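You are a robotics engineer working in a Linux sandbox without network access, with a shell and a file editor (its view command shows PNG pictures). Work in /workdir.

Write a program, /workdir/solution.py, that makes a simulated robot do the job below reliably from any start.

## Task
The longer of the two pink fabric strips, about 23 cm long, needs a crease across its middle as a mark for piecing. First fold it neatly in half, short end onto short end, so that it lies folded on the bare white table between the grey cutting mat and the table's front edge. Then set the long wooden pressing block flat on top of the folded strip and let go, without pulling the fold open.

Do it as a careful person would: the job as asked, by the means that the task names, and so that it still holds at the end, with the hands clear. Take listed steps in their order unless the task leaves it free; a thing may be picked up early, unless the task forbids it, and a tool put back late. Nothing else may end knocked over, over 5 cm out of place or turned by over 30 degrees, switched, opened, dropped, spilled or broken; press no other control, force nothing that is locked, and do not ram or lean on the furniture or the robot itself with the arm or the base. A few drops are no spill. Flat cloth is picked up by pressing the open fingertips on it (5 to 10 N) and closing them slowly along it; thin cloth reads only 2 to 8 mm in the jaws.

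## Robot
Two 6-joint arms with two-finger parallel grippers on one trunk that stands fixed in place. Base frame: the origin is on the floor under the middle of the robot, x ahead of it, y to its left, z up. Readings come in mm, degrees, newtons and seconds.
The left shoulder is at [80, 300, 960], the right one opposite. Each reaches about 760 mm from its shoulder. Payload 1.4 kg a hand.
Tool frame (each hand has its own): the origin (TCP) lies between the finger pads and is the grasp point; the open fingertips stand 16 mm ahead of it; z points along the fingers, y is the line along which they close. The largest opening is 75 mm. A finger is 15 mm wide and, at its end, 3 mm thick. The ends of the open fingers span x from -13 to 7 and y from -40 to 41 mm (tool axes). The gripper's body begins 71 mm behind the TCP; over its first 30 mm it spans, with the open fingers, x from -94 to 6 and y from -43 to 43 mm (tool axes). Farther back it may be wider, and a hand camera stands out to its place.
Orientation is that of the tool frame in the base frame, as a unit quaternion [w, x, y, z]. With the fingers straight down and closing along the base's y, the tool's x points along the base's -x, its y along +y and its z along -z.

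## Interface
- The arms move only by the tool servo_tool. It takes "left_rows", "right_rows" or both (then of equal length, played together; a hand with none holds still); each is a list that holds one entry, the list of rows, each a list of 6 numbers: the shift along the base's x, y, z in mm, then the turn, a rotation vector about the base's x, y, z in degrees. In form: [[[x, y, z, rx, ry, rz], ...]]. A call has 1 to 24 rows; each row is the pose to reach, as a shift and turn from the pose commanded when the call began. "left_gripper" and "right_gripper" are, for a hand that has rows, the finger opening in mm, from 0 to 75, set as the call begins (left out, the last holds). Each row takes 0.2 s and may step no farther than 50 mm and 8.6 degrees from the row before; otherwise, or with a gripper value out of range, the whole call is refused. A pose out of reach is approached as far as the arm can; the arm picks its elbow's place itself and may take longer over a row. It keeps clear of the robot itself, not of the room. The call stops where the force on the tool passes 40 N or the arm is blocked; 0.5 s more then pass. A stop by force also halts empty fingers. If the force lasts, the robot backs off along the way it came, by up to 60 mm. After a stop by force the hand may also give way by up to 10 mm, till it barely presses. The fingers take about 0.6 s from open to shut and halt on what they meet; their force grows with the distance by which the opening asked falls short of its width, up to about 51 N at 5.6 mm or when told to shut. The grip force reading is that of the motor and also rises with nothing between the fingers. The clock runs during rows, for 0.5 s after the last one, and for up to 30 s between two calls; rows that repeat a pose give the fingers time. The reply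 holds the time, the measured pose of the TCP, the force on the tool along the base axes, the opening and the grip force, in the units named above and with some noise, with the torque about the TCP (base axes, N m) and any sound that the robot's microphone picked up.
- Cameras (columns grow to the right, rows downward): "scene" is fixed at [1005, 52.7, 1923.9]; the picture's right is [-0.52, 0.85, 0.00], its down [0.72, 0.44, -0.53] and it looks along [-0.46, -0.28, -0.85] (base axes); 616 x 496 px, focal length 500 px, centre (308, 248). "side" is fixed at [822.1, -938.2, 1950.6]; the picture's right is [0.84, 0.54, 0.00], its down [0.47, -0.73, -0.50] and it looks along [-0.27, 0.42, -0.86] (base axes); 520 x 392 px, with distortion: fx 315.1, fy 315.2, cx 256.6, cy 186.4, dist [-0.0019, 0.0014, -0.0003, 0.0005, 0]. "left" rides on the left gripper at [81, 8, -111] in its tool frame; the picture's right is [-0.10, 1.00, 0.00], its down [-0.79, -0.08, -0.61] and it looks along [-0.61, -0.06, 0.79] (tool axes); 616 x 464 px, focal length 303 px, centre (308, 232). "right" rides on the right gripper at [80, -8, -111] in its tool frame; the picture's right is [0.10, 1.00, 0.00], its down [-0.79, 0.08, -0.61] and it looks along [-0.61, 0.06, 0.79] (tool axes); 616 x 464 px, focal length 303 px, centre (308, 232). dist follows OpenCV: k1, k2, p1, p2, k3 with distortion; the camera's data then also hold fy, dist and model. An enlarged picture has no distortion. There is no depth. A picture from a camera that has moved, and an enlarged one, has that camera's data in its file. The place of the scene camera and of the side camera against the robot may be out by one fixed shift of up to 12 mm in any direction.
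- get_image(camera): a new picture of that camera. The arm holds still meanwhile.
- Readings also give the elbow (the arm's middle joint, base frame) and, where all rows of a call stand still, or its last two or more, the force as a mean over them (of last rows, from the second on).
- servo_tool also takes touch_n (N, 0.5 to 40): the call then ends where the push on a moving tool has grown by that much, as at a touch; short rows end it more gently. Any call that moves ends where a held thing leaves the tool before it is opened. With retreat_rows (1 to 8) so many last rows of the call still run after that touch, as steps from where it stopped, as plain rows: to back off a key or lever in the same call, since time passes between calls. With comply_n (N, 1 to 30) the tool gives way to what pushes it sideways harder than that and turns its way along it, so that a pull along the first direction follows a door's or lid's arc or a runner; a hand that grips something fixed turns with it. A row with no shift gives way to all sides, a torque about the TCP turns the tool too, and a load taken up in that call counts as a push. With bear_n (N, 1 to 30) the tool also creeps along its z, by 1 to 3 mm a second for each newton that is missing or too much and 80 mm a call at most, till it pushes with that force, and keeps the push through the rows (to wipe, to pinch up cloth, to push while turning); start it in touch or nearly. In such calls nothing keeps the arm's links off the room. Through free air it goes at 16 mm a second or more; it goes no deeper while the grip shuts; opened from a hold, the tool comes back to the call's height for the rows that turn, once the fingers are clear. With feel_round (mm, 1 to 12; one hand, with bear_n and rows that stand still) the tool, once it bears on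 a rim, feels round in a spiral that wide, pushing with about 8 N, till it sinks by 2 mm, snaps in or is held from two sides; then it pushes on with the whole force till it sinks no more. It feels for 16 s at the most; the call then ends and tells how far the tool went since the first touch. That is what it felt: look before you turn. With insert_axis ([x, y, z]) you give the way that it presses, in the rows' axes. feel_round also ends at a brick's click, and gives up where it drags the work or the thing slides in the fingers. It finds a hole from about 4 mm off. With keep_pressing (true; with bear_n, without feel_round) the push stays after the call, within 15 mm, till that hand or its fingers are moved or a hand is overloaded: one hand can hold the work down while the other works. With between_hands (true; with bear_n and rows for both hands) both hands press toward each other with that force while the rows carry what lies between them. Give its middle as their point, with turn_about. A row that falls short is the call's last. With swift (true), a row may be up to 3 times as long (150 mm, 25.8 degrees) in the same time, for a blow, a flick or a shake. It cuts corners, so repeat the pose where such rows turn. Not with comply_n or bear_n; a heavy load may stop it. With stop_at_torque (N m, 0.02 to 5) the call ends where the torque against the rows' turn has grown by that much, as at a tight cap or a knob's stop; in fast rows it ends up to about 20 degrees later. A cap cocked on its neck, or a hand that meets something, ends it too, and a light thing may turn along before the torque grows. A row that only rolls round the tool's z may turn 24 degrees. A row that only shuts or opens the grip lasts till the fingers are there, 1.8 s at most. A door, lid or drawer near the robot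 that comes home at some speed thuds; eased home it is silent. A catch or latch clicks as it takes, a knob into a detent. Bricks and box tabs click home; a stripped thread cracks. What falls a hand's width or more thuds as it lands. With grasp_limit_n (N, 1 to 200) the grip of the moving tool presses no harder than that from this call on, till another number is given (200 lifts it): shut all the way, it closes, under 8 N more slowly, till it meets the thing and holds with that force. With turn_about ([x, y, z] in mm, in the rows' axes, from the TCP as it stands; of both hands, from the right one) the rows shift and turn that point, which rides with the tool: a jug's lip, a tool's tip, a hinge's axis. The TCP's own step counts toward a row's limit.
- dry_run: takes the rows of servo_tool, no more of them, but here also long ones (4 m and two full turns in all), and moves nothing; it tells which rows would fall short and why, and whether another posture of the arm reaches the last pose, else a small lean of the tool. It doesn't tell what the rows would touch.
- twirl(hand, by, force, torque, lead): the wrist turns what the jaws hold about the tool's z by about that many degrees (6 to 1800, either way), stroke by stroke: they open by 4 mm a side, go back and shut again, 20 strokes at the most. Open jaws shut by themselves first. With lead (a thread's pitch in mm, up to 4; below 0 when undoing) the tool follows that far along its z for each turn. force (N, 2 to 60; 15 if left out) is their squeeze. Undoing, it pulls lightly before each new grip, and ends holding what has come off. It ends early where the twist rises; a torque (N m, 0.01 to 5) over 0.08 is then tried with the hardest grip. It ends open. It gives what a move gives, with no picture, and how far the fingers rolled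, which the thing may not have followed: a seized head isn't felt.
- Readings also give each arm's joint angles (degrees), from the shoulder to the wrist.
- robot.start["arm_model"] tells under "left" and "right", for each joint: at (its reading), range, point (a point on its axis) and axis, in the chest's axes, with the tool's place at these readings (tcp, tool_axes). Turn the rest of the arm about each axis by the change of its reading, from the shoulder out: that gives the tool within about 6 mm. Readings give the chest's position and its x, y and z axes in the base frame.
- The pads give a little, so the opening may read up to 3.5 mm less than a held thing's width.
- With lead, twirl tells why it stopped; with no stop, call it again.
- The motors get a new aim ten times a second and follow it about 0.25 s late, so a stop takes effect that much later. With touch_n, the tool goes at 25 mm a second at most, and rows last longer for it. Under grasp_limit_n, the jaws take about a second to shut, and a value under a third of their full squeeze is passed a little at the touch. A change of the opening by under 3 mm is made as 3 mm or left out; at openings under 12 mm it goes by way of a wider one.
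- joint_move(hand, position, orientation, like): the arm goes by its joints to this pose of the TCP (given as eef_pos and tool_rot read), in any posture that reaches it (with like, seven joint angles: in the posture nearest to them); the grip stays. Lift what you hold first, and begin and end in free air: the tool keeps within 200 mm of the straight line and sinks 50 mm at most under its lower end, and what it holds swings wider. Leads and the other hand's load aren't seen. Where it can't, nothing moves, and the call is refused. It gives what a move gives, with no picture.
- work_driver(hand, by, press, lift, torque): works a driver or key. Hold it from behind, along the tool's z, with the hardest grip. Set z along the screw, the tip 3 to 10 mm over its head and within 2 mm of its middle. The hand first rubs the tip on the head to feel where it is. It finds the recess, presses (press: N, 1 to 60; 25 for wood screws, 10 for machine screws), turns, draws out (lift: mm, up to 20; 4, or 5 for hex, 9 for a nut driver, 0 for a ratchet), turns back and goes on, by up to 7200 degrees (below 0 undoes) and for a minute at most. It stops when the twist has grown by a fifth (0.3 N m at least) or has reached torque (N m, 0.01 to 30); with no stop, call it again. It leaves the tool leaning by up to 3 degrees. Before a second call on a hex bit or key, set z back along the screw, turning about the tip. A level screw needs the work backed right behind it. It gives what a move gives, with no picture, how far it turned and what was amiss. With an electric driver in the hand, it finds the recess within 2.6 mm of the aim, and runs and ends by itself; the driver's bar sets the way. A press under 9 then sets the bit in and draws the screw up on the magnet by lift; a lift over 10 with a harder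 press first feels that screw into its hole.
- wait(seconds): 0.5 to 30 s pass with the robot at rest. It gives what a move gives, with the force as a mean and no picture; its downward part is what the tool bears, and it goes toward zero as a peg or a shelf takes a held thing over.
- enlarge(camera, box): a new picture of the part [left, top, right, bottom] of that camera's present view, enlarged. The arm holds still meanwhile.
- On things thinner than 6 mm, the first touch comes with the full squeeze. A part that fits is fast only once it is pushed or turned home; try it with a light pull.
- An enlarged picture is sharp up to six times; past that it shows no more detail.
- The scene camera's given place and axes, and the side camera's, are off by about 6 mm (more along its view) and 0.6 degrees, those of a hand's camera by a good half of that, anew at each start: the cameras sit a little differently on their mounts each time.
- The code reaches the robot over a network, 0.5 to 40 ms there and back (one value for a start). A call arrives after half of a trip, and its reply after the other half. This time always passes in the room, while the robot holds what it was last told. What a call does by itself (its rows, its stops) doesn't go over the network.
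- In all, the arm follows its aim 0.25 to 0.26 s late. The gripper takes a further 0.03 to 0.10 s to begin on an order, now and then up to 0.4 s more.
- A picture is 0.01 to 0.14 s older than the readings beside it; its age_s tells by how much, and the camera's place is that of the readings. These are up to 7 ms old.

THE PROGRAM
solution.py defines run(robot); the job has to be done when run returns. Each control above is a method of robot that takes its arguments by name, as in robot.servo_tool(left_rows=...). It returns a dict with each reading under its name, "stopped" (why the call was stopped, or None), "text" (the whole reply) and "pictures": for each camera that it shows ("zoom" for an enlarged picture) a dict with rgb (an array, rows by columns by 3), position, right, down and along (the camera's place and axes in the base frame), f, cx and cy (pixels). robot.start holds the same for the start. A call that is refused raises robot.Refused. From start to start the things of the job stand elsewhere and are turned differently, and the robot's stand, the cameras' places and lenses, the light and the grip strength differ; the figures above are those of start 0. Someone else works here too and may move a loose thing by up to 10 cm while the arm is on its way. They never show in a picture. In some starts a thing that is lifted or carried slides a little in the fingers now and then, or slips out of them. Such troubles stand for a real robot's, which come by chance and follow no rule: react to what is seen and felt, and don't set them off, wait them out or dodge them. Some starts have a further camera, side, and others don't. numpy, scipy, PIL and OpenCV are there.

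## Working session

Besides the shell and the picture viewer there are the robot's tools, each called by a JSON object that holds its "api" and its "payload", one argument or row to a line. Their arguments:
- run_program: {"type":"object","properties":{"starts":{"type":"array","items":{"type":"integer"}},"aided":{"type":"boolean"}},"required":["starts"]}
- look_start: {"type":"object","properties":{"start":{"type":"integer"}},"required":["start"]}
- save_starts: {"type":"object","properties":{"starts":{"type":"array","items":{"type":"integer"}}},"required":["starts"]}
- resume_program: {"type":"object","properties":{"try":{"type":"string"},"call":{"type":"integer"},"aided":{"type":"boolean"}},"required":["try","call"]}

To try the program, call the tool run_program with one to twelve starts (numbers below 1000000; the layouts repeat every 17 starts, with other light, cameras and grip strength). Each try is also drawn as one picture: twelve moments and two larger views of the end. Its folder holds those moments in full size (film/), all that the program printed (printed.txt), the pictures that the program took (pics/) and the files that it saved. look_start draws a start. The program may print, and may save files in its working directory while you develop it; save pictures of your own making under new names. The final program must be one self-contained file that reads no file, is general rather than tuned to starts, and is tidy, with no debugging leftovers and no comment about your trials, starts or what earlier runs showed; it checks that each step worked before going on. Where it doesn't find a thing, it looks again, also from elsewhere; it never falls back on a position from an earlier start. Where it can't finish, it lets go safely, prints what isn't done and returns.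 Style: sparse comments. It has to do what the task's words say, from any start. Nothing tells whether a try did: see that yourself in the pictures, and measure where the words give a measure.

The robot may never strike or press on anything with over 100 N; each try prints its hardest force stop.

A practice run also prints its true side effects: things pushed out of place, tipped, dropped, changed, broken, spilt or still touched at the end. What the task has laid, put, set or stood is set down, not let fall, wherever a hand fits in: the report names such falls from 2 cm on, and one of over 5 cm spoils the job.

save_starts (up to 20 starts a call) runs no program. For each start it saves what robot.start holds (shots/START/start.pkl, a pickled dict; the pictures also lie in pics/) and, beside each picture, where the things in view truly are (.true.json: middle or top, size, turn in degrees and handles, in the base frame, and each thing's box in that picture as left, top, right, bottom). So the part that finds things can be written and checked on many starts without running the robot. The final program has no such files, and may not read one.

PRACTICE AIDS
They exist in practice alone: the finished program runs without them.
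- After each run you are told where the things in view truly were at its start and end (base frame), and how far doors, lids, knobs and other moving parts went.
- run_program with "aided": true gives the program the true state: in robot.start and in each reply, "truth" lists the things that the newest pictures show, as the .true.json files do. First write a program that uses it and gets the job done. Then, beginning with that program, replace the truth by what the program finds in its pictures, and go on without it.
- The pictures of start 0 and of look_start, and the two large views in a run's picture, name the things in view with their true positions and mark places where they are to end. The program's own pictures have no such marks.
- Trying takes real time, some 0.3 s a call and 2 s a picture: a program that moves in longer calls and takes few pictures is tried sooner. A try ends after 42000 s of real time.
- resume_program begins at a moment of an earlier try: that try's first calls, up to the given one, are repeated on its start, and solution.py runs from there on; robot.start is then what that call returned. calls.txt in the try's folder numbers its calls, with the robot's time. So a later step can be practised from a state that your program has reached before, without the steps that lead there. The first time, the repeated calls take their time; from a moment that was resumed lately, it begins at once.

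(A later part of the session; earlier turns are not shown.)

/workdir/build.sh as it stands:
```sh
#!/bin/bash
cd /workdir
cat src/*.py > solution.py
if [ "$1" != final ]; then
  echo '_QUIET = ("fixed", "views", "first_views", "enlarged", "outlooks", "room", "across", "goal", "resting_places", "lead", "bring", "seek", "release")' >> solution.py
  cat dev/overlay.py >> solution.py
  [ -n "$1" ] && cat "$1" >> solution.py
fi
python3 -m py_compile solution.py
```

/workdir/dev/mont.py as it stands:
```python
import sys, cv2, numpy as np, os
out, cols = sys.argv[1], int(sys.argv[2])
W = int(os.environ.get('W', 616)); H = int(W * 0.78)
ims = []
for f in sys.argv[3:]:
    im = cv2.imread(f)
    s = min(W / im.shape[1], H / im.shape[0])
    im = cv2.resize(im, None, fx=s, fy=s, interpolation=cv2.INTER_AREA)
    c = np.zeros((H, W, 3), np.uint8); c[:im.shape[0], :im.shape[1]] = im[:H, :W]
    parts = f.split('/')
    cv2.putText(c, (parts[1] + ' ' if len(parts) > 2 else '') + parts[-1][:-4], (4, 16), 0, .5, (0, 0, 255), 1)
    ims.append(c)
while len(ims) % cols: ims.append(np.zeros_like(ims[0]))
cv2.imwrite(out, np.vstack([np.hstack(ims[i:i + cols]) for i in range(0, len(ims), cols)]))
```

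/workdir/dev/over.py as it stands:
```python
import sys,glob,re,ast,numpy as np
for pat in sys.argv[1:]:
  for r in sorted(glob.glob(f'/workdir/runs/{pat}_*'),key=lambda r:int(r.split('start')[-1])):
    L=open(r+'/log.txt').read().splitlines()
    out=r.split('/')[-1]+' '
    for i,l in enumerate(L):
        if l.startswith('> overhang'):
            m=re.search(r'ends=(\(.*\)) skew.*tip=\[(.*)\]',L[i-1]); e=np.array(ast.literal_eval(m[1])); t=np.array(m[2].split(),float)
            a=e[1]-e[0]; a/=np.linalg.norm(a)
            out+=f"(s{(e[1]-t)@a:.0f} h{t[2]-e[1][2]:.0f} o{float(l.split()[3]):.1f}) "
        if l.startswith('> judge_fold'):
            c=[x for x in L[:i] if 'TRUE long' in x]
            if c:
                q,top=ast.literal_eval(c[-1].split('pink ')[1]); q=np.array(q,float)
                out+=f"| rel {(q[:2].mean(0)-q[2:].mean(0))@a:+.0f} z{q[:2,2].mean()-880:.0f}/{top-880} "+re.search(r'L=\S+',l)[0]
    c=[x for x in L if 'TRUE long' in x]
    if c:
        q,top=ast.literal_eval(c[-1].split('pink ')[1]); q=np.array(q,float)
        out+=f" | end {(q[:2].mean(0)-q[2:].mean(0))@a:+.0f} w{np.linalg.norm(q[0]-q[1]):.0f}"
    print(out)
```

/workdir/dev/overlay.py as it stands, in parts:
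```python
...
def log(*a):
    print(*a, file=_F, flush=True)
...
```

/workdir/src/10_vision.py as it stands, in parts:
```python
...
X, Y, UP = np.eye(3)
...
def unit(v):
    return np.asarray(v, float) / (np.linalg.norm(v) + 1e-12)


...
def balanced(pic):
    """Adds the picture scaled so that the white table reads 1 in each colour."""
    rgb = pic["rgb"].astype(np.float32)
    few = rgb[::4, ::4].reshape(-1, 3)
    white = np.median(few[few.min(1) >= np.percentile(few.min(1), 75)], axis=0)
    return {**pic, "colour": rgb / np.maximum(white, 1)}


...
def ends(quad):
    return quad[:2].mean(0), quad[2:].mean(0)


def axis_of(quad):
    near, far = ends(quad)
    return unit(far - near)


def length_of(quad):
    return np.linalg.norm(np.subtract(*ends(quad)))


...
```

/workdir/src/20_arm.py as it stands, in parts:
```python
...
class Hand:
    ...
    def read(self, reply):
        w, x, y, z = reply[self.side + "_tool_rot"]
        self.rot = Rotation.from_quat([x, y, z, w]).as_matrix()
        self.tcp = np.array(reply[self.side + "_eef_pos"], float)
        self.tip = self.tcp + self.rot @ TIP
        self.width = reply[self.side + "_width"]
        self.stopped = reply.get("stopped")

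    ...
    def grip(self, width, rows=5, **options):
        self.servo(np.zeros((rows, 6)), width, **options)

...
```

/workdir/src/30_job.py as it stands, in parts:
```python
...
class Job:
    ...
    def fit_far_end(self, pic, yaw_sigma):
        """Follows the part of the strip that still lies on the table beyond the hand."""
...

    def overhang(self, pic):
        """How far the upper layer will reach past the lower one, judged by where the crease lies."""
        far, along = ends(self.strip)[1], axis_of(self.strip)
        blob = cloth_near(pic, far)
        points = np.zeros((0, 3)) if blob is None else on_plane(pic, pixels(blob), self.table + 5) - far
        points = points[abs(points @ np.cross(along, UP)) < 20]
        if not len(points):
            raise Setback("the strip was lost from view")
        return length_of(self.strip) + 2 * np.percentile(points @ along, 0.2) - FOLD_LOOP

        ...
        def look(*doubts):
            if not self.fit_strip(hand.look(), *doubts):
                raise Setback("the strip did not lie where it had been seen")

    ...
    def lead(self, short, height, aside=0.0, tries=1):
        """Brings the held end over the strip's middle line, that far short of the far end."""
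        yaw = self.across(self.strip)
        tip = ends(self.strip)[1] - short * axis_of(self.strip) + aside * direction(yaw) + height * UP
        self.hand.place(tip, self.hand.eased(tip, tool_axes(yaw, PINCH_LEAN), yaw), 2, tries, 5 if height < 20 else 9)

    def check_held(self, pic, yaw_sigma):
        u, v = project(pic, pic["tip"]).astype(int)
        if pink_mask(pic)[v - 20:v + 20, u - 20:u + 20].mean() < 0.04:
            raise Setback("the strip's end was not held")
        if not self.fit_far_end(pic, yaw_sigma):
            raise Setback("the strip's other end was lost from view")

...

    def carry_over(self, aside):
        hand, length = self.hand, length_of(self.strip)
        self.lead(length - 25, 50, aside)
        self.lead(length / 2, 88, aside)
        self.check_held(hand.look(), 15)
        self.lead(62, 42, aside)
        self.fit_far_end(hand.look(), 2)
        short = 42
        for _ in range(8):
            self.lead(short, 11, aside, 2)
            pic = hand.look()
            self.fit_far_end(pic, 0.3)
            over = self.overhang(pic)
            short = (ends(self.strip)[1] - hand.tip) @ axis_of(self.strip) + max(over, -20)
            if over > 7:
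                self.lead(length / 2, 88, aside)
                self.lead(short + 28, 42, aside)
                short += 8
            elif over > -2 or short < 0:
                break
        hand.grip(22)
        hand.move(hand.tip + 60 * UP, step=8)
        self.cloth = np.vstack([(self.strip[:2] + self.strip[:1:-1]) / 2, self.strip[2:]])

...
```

{"api": "run_program", "payload": {
  "starts": [4,252,253,254,255,256],
  "aided": true
}}

```text
start 4: the program ran to its end; ended at 78 s after 71 calls; force stops 0; side effects: none; picture: runs/021_start4/film.png
truly, at the start (base frame, mm): long pink fabric strip middle [470.0, -318.0, 880.0], its own corners [[458.0, -436.0, 880.0], [520.0, -425.0, 880.0], [482.0, -204.0, 880.0], [420.0, -207.0, 880.0]], 100% lying open; cutting table front strip top [425.0, -500.0, 880.0], turned -90.0 degrees; wooden pressing clapper middle [492.0, -92.0, 900.0], turned -103.0 degrees
truly, at the end (base frame, mm): long pink fabric strip middle [457.0, -319.0, 880.0], its own corners [[416.0, -273.0, 881.0], [478.0, -261.0, 881.0], [478.0, -262.0, 880.0], [416.0, -264.0, 880.0]], 54% lying open; cutting table front strip top [425.0, -500.0, 880.0], turned -90.0 degrees; wooden pressing clapper middle [459.0, -329.0, 901.0], turned -81.0 degrees

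start 252: the program ran to its end; ended at 70 s after 63 calls; force stops 0; side effects: none; picture: runs/021_start252/film.png
truly, at the start (base frame, mm): long pink fabric strip middle [470.0, -318.0, 880.0], its own corners [[458.0, -436.0, 880.0], [520.0, -425.0, 880.0], [482.0, -204.0, 880.0], [420.0, -207.0, 880.0]], 100% lying open; cutting table front strip top [425.0, -500.0, 880.0], turned -90.0 degrees; wooden pressing clapper middle [417.0, -139.0, 900.0], turned -112.0 degrees
truly, at the end (base frame, mm): long pink fabric strip middle [474.0, -313.0, 880.0], its own corners [[427.0, -279.0, 882.0], [485.0, -253.0, 881.0], [483.0, -252.0, 880.0], [422.0, -265.0, 880.0]], 56% lying open; cutting table front strip top [425.0, -500.0, 880.0], turned -90.0 degrees; wooden pressing clapper middle [481.0, -318.0, 901.0], turned -71.0 degrees

start 253: the program ran to its end; ended at 66 s after 64 calls; force stops 0; side effects: none; picture: runs/021_start253/film.png
truly, at the start (base frame, mm): long pink fabric strip middle [470.0, -318.0, 880.0], its own corners [[458.0, -436.0, 880.0], [520.0, -425.0, 880.0], [482.0, -204.0, 880.0], [420.0, -207.0, 880.0]], 100% lying open; cutting table front strip top [425.0, -500.0, 880.0], turned -90.0 degrees; wooden pressing clapper middle [450.0, -65.0, 900.0], turned -23.0 degrees
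truly, at the end (base frame, mm): long pink fabric strip middle [440.0, -267.0, 880.0], its own corners [[394.0, -222.0, 881.0], [454.0, -205.0, 881.0], [456.0, -212.0, 880.0], [394.0, -221.0, 880.0]], 53% lying open; cutting table front strip top [425.0, -500.0, 880.0], turned -90.0 degrees; wooden pressing clapper middle [441.0, -267.0, 901.0], turned -75.0 degrees

start 254: the program ran to its end; ended at 106 s after 92 calls; force stops 0; side effects: none; picture: runs/021_start254/film.png
truly, at the start (base frame, mm): long pink fabric strip middle [470.0, -318.0, 880.0], its own corners [[458.0, -436.0, 880.0], [520.0, -425.0, 880.0], [482.0, -204.0, 880.0], [420.0, -207.0, 880.0]], 100% lying open; cutting table front strip top [425.0, -500.0, 880.0], turned -90.0 degrees; wooden pressing clapper middle [438.0, -96.0, 900.0], turned 175.0 degrees
truly, at the end (base frame, mm): long pink fabric strip middle [416.0, -271.0, 880.0], its own corners [[412.0, -208.0, 881.0], [469.0, -233.0, 881.0], [461.0, -237.0, 880.0], [406.0, -206.0, 880.0]], 57% lying open; cutting table front strip top [425.0, -500.0, 880.0], turned -90.0 degrees; wooden pressing clapper middle [421.0, -269.0, 901.0], turned -113.0 degrees

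start 255: the program ran to its end; ended at 77 s after 74 calls; force stops 0; side effects: none; picture: runs/021_start255/film.png
truly, at the start (base frame, mm): long pink fabric strip middle [470.0, -318.0, 880.0], its own corners [[458.0, -436.0, 880.0], [520.0, -425.0, 880.0], [482.0, -204.0, 880.0], [420.0, -207.0, 880.0]], 100% lying open; cutting table front strip top [425.0, -500.0, 880.0], turned -90.0 degrees; wooden pressing clapper middle [446.0, 33.0, 900.0], turned 71.0 degrees
truly, at the end (base frame, mm): long pink fabric strip middle [439.0, -269.0, 880.0], its own corners [[395.0, -229.0, 881.0], [455.0, -212.0, 881.0], [454.0, -208.0, 880.0], [393.0, -216.0, 880.0]], 56% lying open; cutting table front strip top [425.0, -500.0, 880.0], turned -90.0 degrees; wooden pressing clapper middle [438.0, -272.0, 901.0], turned 105.0 degrees

start 256: the program ran to its end; ended at 117 s after 96 calls; force stops 0; side effects: none; picture: runs/021_start256/film.png
truly, at the start (base frame, mm): long pink fabric strip middle [470.0, -318.0, 880.0], its own corners [[458.0, -436.0, 880.0], [520.0, -425.0, 880.0], [482.0, -204.0, 880.0], [420.0, -207.0, 880.0]], 100% lying open; cutting table front strip top [425.0, -500.0, 880.0], turned -90.0 degrees; wooden pressing clapper middle [414.0, -69.0, 900.0], turned 110.0 degrees
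truly, at the end (base frame, mm): long pink fabric strip middle [460.0, -268.0, 880.0], its own corners [[422.0, -220.0, 881.0], [483.0, -213.0, 881.0], [485.0, -212.0, 880.0], [423.0, -211.0, 880.0]], 54% lying open; cutting table front strip top [425.0, -500.0, 880.0], turned -90.0 degrees; wooden pressing clapper middle [457.0, -274.0, 901.0], turned 98.0 degrees
```

```bash
cd /workdir && python3 dev/summ.py 021 | cut -c1-200; python3 dev/over.py 021; grep -h "^!" runs/021_*/log.txt | cut -c1-160
```

```text
021_start4 L4  corners 9,1 w 63/62 01-23 along -4 side +1 top 881 | blk z901 tilt 0 along -8 side +2 | J:T L=-0.7 W=0.4 pinch1 take1
021_start252 L14 corners 15,2 w 64/62 01-23 along -8 side -1 top 882 | blk z901 tilt 0 along -4 side +7 | J:T L=0.1 W=0.9 pinch1 take1 REACH1
021_start253 L15 corners 1,7 w 62/63 01-23 along +3 side +0 top 881 | blk z901 tilt 0 along +3 side +2 | J:T L=-1.8 W=0.9 pinch1 take1
021_start254 L16 corners 6,9 w 62/63 01-23 along +4 side -6 top 881 | blk z901 tilt 0 along +7 side +4 | J:F L=4.6 W=-0.1 T L=-1.4 W=4.5 pinch1 take1
021_start255 L0  corners 13,4 w 62/62 01-23 along -9 side +1 top 881 | blk z901 tilt 0 along +0 side -1 | J:T L=1.9 W=-0.5 pinch1 take1
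021_start256 L1  corners 9,2 w 61/62 01-23 along -5 side +2 top 881 | blk z901 tilt 0 along -2 side -5 | J:T L=1.0 W=-0.6 pinch1 take2 LEFT
021_start4 (s41 h10 o-12.9) (s29 h11 o-3.8) (s26 h11 o-0.5) | rel -9 z11/15 L=-0.7 | end -4 w63
021_start252 (s42 h12 o-12.1) (s29 h11 o-1.5) | rel -13 z11/14 L=0.1 | end -8 w64
021_start253 (s40 h10 o-9.6) (s31 h9 o-7.1) (s25 h9 o-3.0) (s21 h10 o0.3) | rel -7 z12/14 L=-1.8 | end +3 w62
021_start254 (s42 h10 o10.4) (s59 h12 o-24.2) (s39 h10 o-5.2) (s34 h11 o5.5) | rel -20 z15/17 L=4.6(s41 h12 o-13.1) (s28 h8 o-14.7) (s13 h12 o4.5) | rel -4 z8/15 L=-1.4 | end +3 w62
021_start255 (s42 h14 o-8.5) (s34 h10 o-4.1) (s30 h10 o-2.1) (s29 h9 o-2.1) (s29 h9 o-1.9) | rel -12 z11/12 L=1.9 | end -9 w62
021_start256 (s41 h13 o-9.4) (s33 h11 o-7.4) (s26 h11 o-1.7) | rel -9 z10/13 L=1.0 | end -5 w61
```

View /workdir/runs/021_start254/film.png

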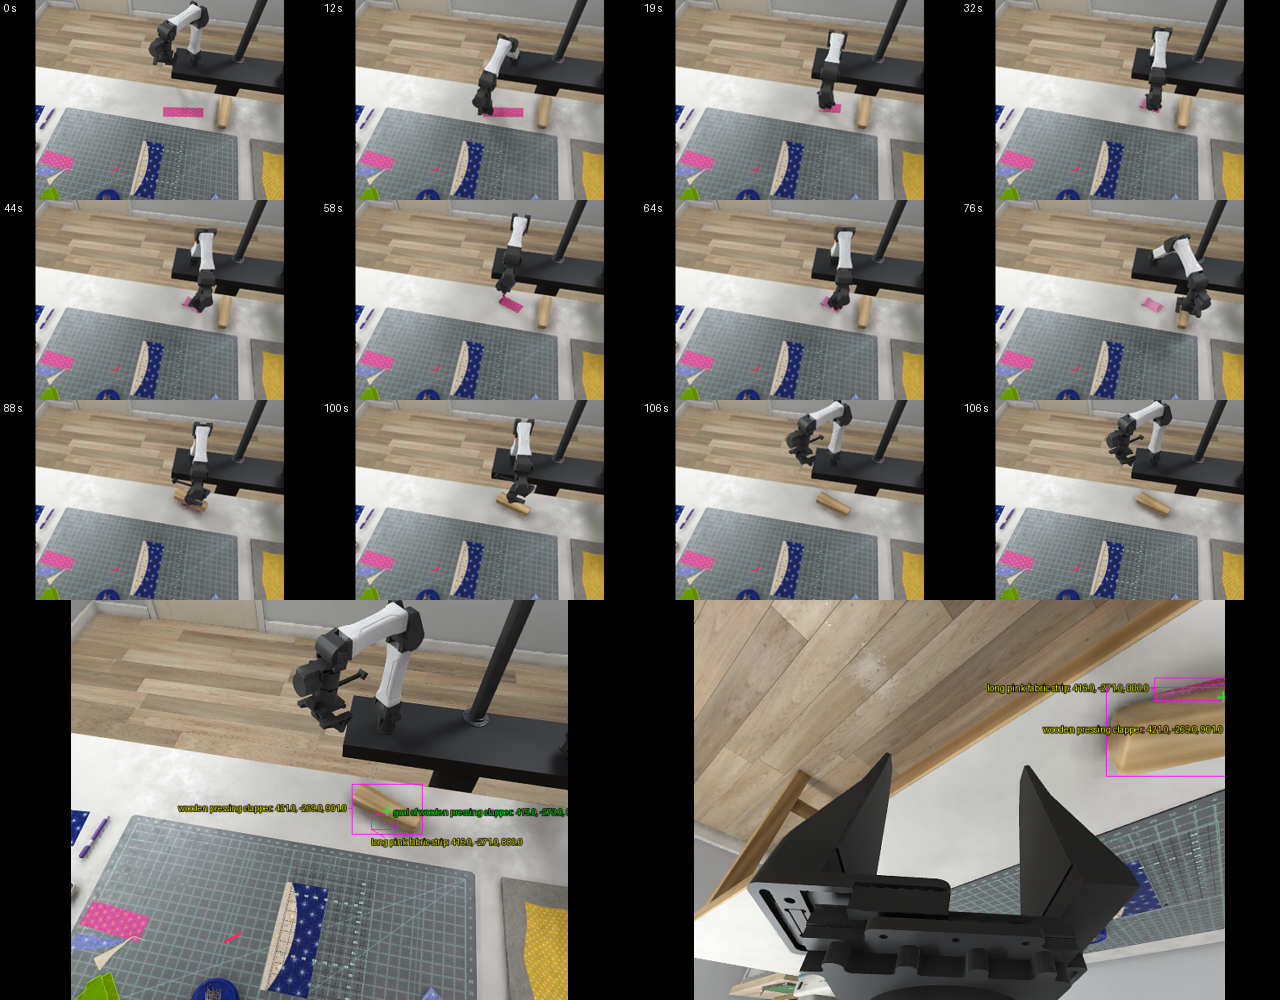

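```bash
cd /workdir && sed -n 14,110p runs/021_start254/log.txt | cut -c1-190; ls runs/021_start254/pics/*right.png | xargs -n1 basename | tr '\n' ' '
```

```text
> survey -> None 
  #4 t=3.9 r n=1 d=[ 6.4  8.5  1.2  1.1 -0.6 -3.2] g=75.0 b=None tcp=[446.3, -322.2, 1009.6] F=[-5.3, 0.5, -2.8] w=75.0/0.0  
  #5 get_image right
> fit_strip -> True ends=([453.0, -202.4, 878.5], [494.2, -428.7, 878.5]) skew=[-1.1  0.5  3. ] tip=[ 450.3 -321.5  994.1]
> study_cloth -> (pic, mask) 
  #6 t=5.2 r n=3 d=[ 35.8 -48.8 -50.5  -0.2   1.7   0.2] g=26.0 b=None tcp=[482.8, -367.8, 960.6] F=[-8.9, 2.4, -3.1] w=26.4/0.1  
    TRUE pink rule ([[834, -579, 885], [860, -610, 884], [868, -610, 885], [838, -575, 885]], 885)
  #7 get_image right
> fit_strip -> True ends=([492.4, -431.8, 879.1], [451.3, -205.5, 879.1]) skew=[-1.   0.6  3.2] tip=[ 486.4 -367.2  945. ]
  #8 t=6.8 r n=5 d=[  6.5 -55.7 -47.9   0.9   0.4   0. ] g=None b=None tcp=[488.9, -423.4, 912.8] F=[-3.0, 1.8, -0.4] w=26.4/0.1  
  #9 get_image right
> fit_strip -> True ends=([491.2, -433.1, 879.8], [450.0, -206.8, 879.8]) skew=[-0.9  0.7  3.2] tip=[ 492.3 -422.5  897.2]
  #10 t=7.6 r n=1 d=[-0.9 -1.3 -6.4 -0.2 -0.6  0.1] g=None b=None tcp=[491.1, -425.0, 903.4] F=[2.2, -0.2, 0.0] w=26.4/0.1  
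  #11 t=8.3 r n=1 d=[-3.1  0.3  3.  -0.1  0.1 -0.1] g=None b=None tcp=[488.3, -424.0, 901.9] F=[5.3, -2.1, 0.2] w=26.4/0.0  
  #12 t=10.0 r n=6 d=[0. 0. 0. 0. 0. 0.] g=None b=7.0 tcp=[487.1, -423.8, 898.9] F=[9.08, -2.53, 3.71] w=26.4/0.1  
    TRUE long pink ([[458, -436, 880], [521, -425, 880], [482, -204, 880], [420, -207, 880]], 880)
  #13 t=11.8 r n=6 d=[0. 0. 0. 0. 0. 0.] g=None b=7.0 tcp=[486.8, -423.9, 898.5] F=[6.12, -1.49, 7.48] w=26.4/0.2  
  #14 get_image right
> fit_strip -> True ends=([489.2, -433.9, 881.5], [448.0, -207.6, 881.5]) skew=[-0.4 -0.3  3.3] tip=[ 490.9 -423.2  883.1]
  #15 t=14.6 r n=8 d=[0. 0. 0. 0. 0. 0.] g=0.0 b=7.0 tcp=[487.2, -422.5, 898.3] F=[5.12, -1.23, 9.39] w=1.6/57.9  
    TRUE long pink ([[468, -436, 893], [511, -428, 880], [450, -226, 880], [389, -239, 880]], 899)
> pinch -> 3.64 ends=([489.2, -433.9, 881.5], [448.0, -207.6, 881.5]) skew=[-0.4 -0.3  3.3] tip=[ 491.4 -421.8  882.9]
> make_room -> None 
  #16 t=16.3 r n=6 d=[-2.2 13.3 48.8 -0.7  3.5 -0.2] g=None b=None tcp=[476.5, -409.4, 928.3] F=[-7.6, 1.1, -3.4] w=1.6/57.8  
    TRUE long pink ([[455, -424, 925], [500, -416, 906], [453, -223, 880], [391, -230, 880]], 929)
  #17 t=19.3 r n=12 d=[-7.6 88.8 56.8 -0.7 -1.8  0. ] g=None b=None tcp=[469.3, -321.4, 976.6] F=[8.6, -1.9, 2.2] w=1.6/57.7  
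    TRUE long pink ([[449, -339, 973], [492, -332, 955], [459, -222, 880], [397, -220, 880]], 977)
  #18 get_image right
    TRUE long pink ([[449, -339, 973], [492, -332, 955], [459, -222, 880], [397, -220, 880]], 978)
> fit_far_end -> True ends=([451.2, -449.0, 881.5], [430.1, -220.0, 881.5]) skew=[-0.4 -0.3  3.3] tip=[ 472.2 -320.8  960.9]
> check_held -> None 
  #19 t=21.6 r n=8 d=[-33.2  39.8 -37.5  -0.2  -1.3  -5.1] g=None b=None tcp=[436.1, -281.4, 942.7] F=[7.9, -0.4, 1.5] w=1.6/57.9  
    TRUE long pink ([[414, -297, 939], [461, -291, 919], [459, -222, 880], [397, -220, 880]], 943)
  #20 get_image right
> fit_far_end -> True ends=([449.7, -448.3, 881.5], [429.3, -219.2, 881.5]) skew=[-0.4 -0.3  3.3] tip=[ 439.4 -281.2  927. ]
  #21 t=23.9 r n=9 d=[ -2.7  20.4 -34.6   0.    0.2  -0.5] g=None b=None tcp=[435.2, -260.4, 915.4] F=[-0.2, -1.3, 2.0] w=1.6/58.4  
    TRUE long pink ([[413, -276, 911], [462, -265, 892], [459, -222, 880], [397, -219, 880]], 916)
  #22 t=24.9 r n=2 d=[-1.8 -0.6 -7.3 -0.2  1.   0.2] g=None b=None tcp=[432.5, -261.0, 906.7] F=[-7.4, -1.4, -0.5] w=1.6/57.7  
    TRUE long pink ([[410, -276, 903], [458, -257, 882], [458, -221, 880], [395, -219, 880]], 908)
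  #23 get_image right
> fit_far_end -> True ends=([447.6, -448.9, 881.5], [425.9, -219.9, 881.5]) skew=[-0.4 -0.3  3.3] tip=[ 435.8 -260.9  891. ]
> overhang -> 10.37 
  #24 t=27.9 r n=12 d=[  4.6 -73.3  78.4   0.2   0.    0.3] g=None b=None tcp=[435.6, -333.5, 981.0] F=[-7.4, 1.7, -4.2] w=1.6/57.8  
    TRUE long pink ([[414, -347, 978], [462, -336, 956], [460, -230, 880], [399, -215, 880]], 982)
  #25 t=29.8 r n=7 d=[ -1.7  34.  -41.9   0.6  -0.5   0.5] g=None b=None tcp=[435.3, -300.9, 937.8] F=[-1.3, -0.1, -1.1] w=1.6/58.2  
    TRUE long pink ([[413, -316, 934], [460, -309, 914], [461, -233, 880], [402, -214, 880]], 938)
  #26 t=31.9 r n=8 d=[ -3.3  21.3 -29.7  -0.4  -0.4  -0.5] g=None b=None tcp=[431.9, -278.5, 909.7] F=[2.9, -1.0, 1.5] w=1.6/58.5  
    TRUE long pink ([[410, -294, 905], [459, -281, 885], [461, -233, 880], [401, -214, 880]], 910)
  #27 get_image right
> fit_far_end -> False ends=([447.6, -448.9, 881.5], [425.9, -219.9, 881.5]) skew=[-0.4 -0.3  3.3] tip=[ 435.2 -278.2  894. ]
> overhang -> -24.21 
  #28 t=33.5 r n=5 d=[-1.9 20.  -1.6 -0.3  0.1 -0.5] g=None b=None tcp=[428.9, -258.7, 907.1] F=[-1.0, -0.5, -2.0] w=1.6/57.6  
    TRUE long pink ([[406, -274, 903], [452, -272, 886], [464, -231, 880], [409, -201, 880]], 907)
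  #29 get_image right
> fit_far_end -> False ends=([447.6, -448.9, 881.5], [425.9, -219.9, 881.5]) skew=[-0.4 -0.3  3.3] tip=[ 432.1 -258.5  891.4]
> overhang -> -5.25 
  #30 t=34.6 r n=2 d=[ 0.6  5.3  1.  -0.  -0.   0.1] g=None b=None tcp=[428.7, -253.4, 907.9] F=[-2.6, -1.0, -1.3] w=1.6/58.4  
    TRUE long pink ([[406, -269, 904], [451, -267, 887], [465, -230, 880], [412, -198, 880]], 908)
  #31 get_image right
> fit_far_end -> False ends=([447.6, -448.9, 881.5], [425.9, -219.9, 881.5]) skew=[-0.4 -0.3  3.3] tip=[ 431.9 -253.2  892.2]
> overhang -> 5.55 
  #32 t=36.4 r n=5 d=[0. 0. 0. 0. 0. 0.] g=22.0 b=None tcp=[429.0, -253.1, 908.0] F=[-0.11, -0.67, -0.68] w=21.4/0.0  
    TRUE long pink ([[400, -247, 915], [456, -263, 900], [465, -230, 880], [412, -198, 880]], 915)
  #33 t=38.5 r n=8 d=[ 0.  0. 60.  0.  0.  0.] g=None b=None tcp=[428.9, -252.8, 964.0] F=[-1.9, -0.6, -3.6] w=21.4/0.0  
    TRUE long pink ([[406, -221, 896], [458, -248, 894], [465, -230, 880], [412, -198, 880]], 897)
> carry_over -> None 
> tend_strip -> None 
> step -> False 
  #34 t=39.9 r n=2 d=[-15.8 -25.9   5.6   0.2  -2.4   0.3] g=75.0 b=None tcp=[414.6, -278.7, 973.5] F=[4.3, 0.4, 1.1] w=74.7/0.1  
  #35 get_image right
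> study_cloth -> (pic, mask) 
> judge_fold -> False mid=[ 417.9 -265.   881.6] yaw=66.4 L=4.6 W=-0.1
  #36 t=41.5 r n=5 d=[ 11.2  47.5 -38.3   0.8   2.  -28.6] g=30.0 b=None tcp=[423.7, -232.4, 939.7] F=[-0.9, -0.5, 0.4] w=30.1/0.0  
  #37 t=42.5 r n=2 d=[  2.1   1.2 -25.5  -0.2   0.7  -0.3] g=None b=None tcp=[428.2, -231.1, 917.0] F=[0.5, -0.1, 2.3] w=30.1/0.1  
  #38 t=43.2 r n=1 d=[-2.4 -0.1 -2.8 -0.   0.9 -0.1] g=None b=None tcp=[426.7, -230.9, 913.1] F=[-1.0, -0.7, 0.8] w=30.1/0.0  
  #39 t=44.3 r n=3 d=[ -0.9  -0.3 -11.9  -0.    0.1   0.2] g=None b=None tcp=[425.7, -231.4, 902.9] F=[0.4, -0.2, 1.5] w=30.1/0.1  
  #40 t=45.0 r n=1 d=[ 0.1  0.2 -1.7  0.  -0.2  0.2] g=None b=None tcp=[426.0, -231.2, 900.7] F=[0.0, -0.5, 2.1] w=30.1/0.0  
    TRUE long pink ([[408, -219, 890], [457, -248, 893], [465, -230, 880], [412, -198, 880]], 897)
  #41 t=46.8 r n=5 d=[0. 0. 0. 0. 0. 0.] g=0.0 b=None tcp=[425.0, -231.6, 899.2] F=[1.23, 0.17, 1.57] w=0.9/58.6  
    TRUE long pink ([[406, -219, 890], [459, -245, 891], [465, -231, 880], [412, -199, 880]], 896)
  #42 t=50.3 r n=15 d=[   8.2 -100.    85.9    0.4   -0.5   29.1] g=None b=None tcp=[432.2, -330.2, 978.7] F=[-1.9, 1.5, -3.4] w=0.9/57.5  
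    TRUE long pink ([[408, -332, 970], [461, -346, 963], [464, -231, 880], [410, -200, 880]], 970)
  #43 get_image right
> fit_far_end -> True ends=([355.8, -422.4, 881.5], [439.3, -214.7, 881.5]) skew=[-0.4 -0.3  3.3] tip=[ 435.3 -330.1  963. ]
> check_held -> None 
  #44 t=53.9 r n=15 d=[-77.5 -86.3 -51.6   0.2  -0.6 -27.2] g=None b=None tcp=[356.2, -415.2, 927.3] F=[2.2, 0.4, -0.5] w=0.9/58.1  
    TRUE long pink ([[333, -404, 918], [386, -433, 912], [461, -234, 880], [406, -205, 880]], 918)
> reopen -> 0.11 
> make_room -> None 
  #45 t=55.0 r n=3 d=[ 6.1 17.2 19.8 -0.3  0.  -1.1] g=None b=None tcp=[359.8, -399.7, 943.3] F=[-3.1, 0.1, -2.1] w=0.9/57.6  
    TRUE long pink ([[336, -389, 934], [388, -420, 929], [462, -235, 880], [407, -205, 880]], 934)
  #46 t=57.8 r n=11 d=[34.9 82.4 41.8 -0.1 -0.2  0.5] g=None b=None tcp=[395.1, -317.6, 991.3] F=[-6.4, -0.1, -3.9] w=0.9/57.8  
    TRUE long pink ([[371, -311, 983], [425, -339, 981], [462, -235, 880], [407, -205, 880]], 983)
  #47 get_image right
> fit_far_end -> True ends=([356.7, -426.1, 881.5], [438.4, -217.7, 881.5]) skew=[-0.4 -0.3  3.3] tip=[ 398.3 -319.   975.7]
> check_held -> None 
  #48 t=60.0 r n=8 d=[ 17.8  43.4 -52.2   0.1   0.8   0.6] g=None b=None tcp=[415.0, -274.2, 943.5] F=[-0.4, -1.3, 1.6] w=0.9/58.1  
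000_right.png 003_right.png 005_right.png 008_right.png 010_right.png 016_right.png 021_right.png 023_right.png 027_right.png 032_right.png 034_right.png 036_right.png 041_right.png 051_right.png 056_right.png 058_right.png 060_right.png 064_right.png 067_right.png 072_right.png 074_right.png 076_right.png 082_right.png 085_right.png 087_right.png 089_right.png 091_right.png 094_right.png 096_right.png 106_right.png 
```

```bash
cd /workdir && W=460 python3 dev/mont.py tmp/m.png 3 runs/021_start254/pics/{016,021,023,027,032,034,036,041,051}_right.png
```

```text
(no output)
```

View /workdir/tmp/m.png

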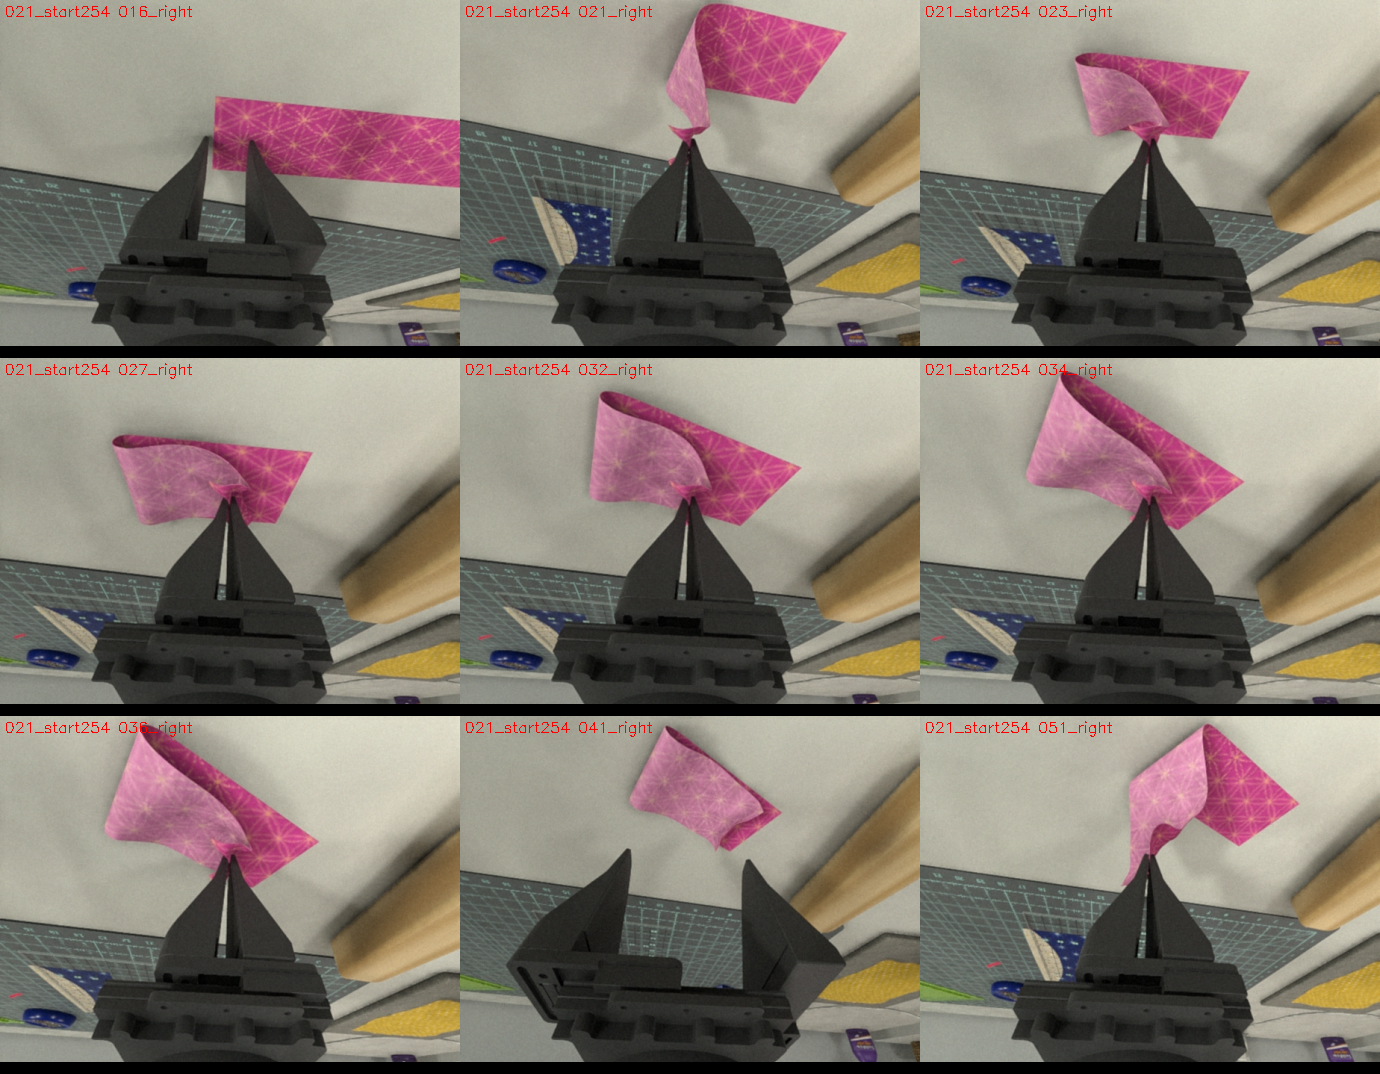

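```bash
cd /workdir && cat > tmp/t17.py <<'E'
import sys,glob,re,ast,pickle,numpy as np
exec(open('src/10_vision.py').read()+open('src/20_arm.py').read()+open('src/30_job.py').read())
np.set_printoptions(precision=1,suppress=True,linewidth=200)
rows=[]
for r in sorted(sum((glob.glob(f'runs/{p}_*') for p in sys.argv[1:]),[])):
    L=open(r+'/log.txt').read().splitlines()
    P={n:pic for n,pic,*_ in pickle.load(open(r+'/pics.pkl','rb'))}
    o=next((i for i,l in enumerate(L) if l.startswith('> overhang')),None)
    if o is None: continue
    fits=[i for i in range(o) if L[i].startswith('> fit_far_end')][-3:]
    res=[]
    for i in fits:
        n=int(next(re.match(r'\s+#(\d+)',L[k])[1] for k in range(i,0,-1) if 'get_image' in L[k]))
        m=re.search(r'ends=(\(.*\)) skew.*tip=\[(.*)\]',L[i]); e=np.array(ast.literal_eval(m[1])); t=np.array(m[2].split(),float)
        a=unit(e[1]-e[0]); s=np.cross(a,UP)*31
        j=Job.__new__(Job); j.strip=np.array([e[0]+s,e[0]-s,e[1]-s,e[1]+s]); j.table=e[0,2]
        res+= [(e[1]-t)@a,t[2]-j.table,j.overhang(balanced(P[n]))]
    e_=o
    while True:
        k=next((i for i in range(e_+1,min(e_+10,len(L))) if L[i].startswith('> overhang')),None)
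        if k is None: break
        e_=k
    m=re.search(r'ends=(\(.*\)) skew.*tip=\[(.*)\]',L[e_-1]); e=np.array(ast.literal_eval(m[1])); t=np.array(m[2].split(),float)
    final=(e[1]-t)@unit(e[1]-e[0])+float(L[e_].split()[3])
    print(r[5:],np.array(res[3:]),'slack first %.0f final %.0f'%(res[6]+res[8],final),'| T %.0f'%(lambda s,h,o:(225.5-o)/2+np.hypot((225.5-o)/2-s,h))(*res[3:6]))
E
python3 tmp/t17.py 018 019 020 021
```

```text
018_start223 [51.9 45.2 -2.5 25.4 12.6 -2.2] slack first 23 final 22 | T 191
018_start224 [54.4 48.9 -3.3 25.3 11.2 -2.4] slack first 23 final 20 | T 192
018_start230 [53.  48.2 -5.3 25.5 12.  -4.7] slack first 21 final 18 | T 194
018_start231 [54.3 46.6 -5.9 25.7 11.3 -4.2] slack first 22 final 20 | T 193
018_start232 [55.1 45.8 -7.5 26.6 11.7 -8.9] slack first 18 final 15 | T 193
018_start233 [ 54.1  47.5 -28.   27.7  10.1 -12.9] slack first 15 final 12 | T 214
018_start234 [53.  45.  -5.4 25.2 11.6 -6.8] slack first 18 final 18 | T 192
018_start235 [46.7 43.9 -8.5 27.8 11.4 -3.8] slack first 24 final 20 | T 200
018_start236 [55.  45.5 -6.5 27.1 12.8 -5.3] slack first 22 final 18 | T 192
018_start237 [57.2 47.7 -9.7 26.8 12.2 -6.7] slack first 20 final 15 | T 195
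019_start240 [52.5 44.8 -4.9 25.1 13.3  2.7] slack first 28 final 28 | T 192
019_start241 [ 55.2  46.4 -13.7  24.4  12.8  -6.7] slack first 18 final 14 | T 199
019_start242 [55.6 44.1 -6.5 28.1 12.5 -4.4] slack first 24 final 23 | T 191
019_start243 [57.  46.9 -9.4 26.3 11.6  2.5] slack first 29 final 29 | T 194
019_start244 [56.  46.2 -9.2 27.  13.2 -1.7] slack first 25 final 25 | T 194
019_start245 [55.1 46.4 -6.1 25.7 11.8 -2.6] slack first 23 final 23 | T 192
019_start246 [54.7 45.4 -6.6 25.6 14.1  3.3] slack first 29 final 29 | T 192
019_start247 [ 53.5  46.1 -10.5  25.   13.1  -6.5] slack first 18 final 17 | T 197
019_start248 [52.9 42.2 -6.3 26.1 13.1 -2.4] slack first 24 final 24 | T 192
019_start249 [55.7 46.5 -8.7 24.1  9.8 -5.3] slack first 19 final 19 | T 194
019_start250 [55.1 44.  -9.9 27.8  8.9 -6.1] slack first 22 final 20 | T 194
019_start251 [53.8 49.5 -3.7 24.9 10.9 -0. ] slack first 25 final 25 | T 193
020_start105 [53.7 44.8 -6.7 29.7 12.9 -4.2] slack first 26 final 25 | T 193
020_start122 [53.5 43.7 -5.5 29.   8.4 -4.1] slack first 25 final 24 | T 191
020_start13 [55.  43.1 -8.1 28.5 12.4 -5.3] slack first 23 final 24 | T 192
020_start131 [56.  46.2 -8.1 29.  10.1 -1.1] slack first 28 final 28 | T 193
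020_start138 [51.6 44.4 -4.  29.7 12.8 -2.2] slack first 27 final 25 | T 192
020_start4 [54.7 44.7 11.9 30.5 10.9 15.2] slack first 46 final 46 | T 175
021_start252 [ 66.3  46.2 -20.9  41.9  11.6 -12.2] slack first 30 final 27 | T 196
021_start253 [ 61.4  45.6 -19.8  40.1  10.1  -9.7] slack first 30 final 22 | T 199
021_start254 [62.7 45.5 -0.5 41.8  9.5 10.3] slack first 52 final 39 | T 181
021_start255 [ 62.5  45.5 -18.9  42.3  13.9  -8.5] slack first 34 final 27 | T 197
021_start256 [ 61.4  45.2 -18.8  40.9  13.2  -9.6] slack first 31 final 24 | T 198
021_start4 [ 63.4  44.8 -22.   41.    9.8 -13. ] slack first 28 final 25 | T 199
```

```bash
cd /workdir && python3 - <<'E'
import re
s=open('src/30_job.py').read()
a=s.index('    def carry_over(self, aside):'); b=s.index('        hand.grip(22)')
s=s[:a]+'''    def lay_down(self, short, aside):
        """Lowers the held end and draws it on till the crease lies at the middle; returns the overhang."""
        hand = self.hand
        self.lead(short, 42, aside)
        over = self.overhang(hand.look(), 2) - 12
        for _ in range(6):
            short = (ends(self.strip)[1] - hand.tip) @ axis_of(self.strip) + max(over, -33)
            if short < 0:
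                break
            self.lead(short, 11, aside, 2)
            over = self.overhang(hand.look(), 0.3)
            if over > -2:
                break
        return over

    def carry_over(self, aside):
        hand, length = self.hand, length_of(self.strip)
        self.lead(length - 25, 50, aside)
        for short in (62, 75):
            self.lead(length / 2, 88, aside)
            self.check_held(hand.look(), 15)
            if self.lay_down(short, aside) < 9:
                break
'''+s[b:]
old='''    def overhang(self, pic):
        """How far the upper layer will reach past the lower one, judged by where the crease lies."""
'''
new='''    def overhang(self, pic, yaw_sigma):
        """How far the upper layer will reach past the lower one, judged by where the crease lies."""
        if not self.fit_far_end(pic, yaw_sigma):
            self.fit_far_end(pic, 10)
'''
assert old in s
s=s.replace(old,new)
open('src/30_job.py','w').write(s)
E
./build.sh
```

```text
(no output)
```

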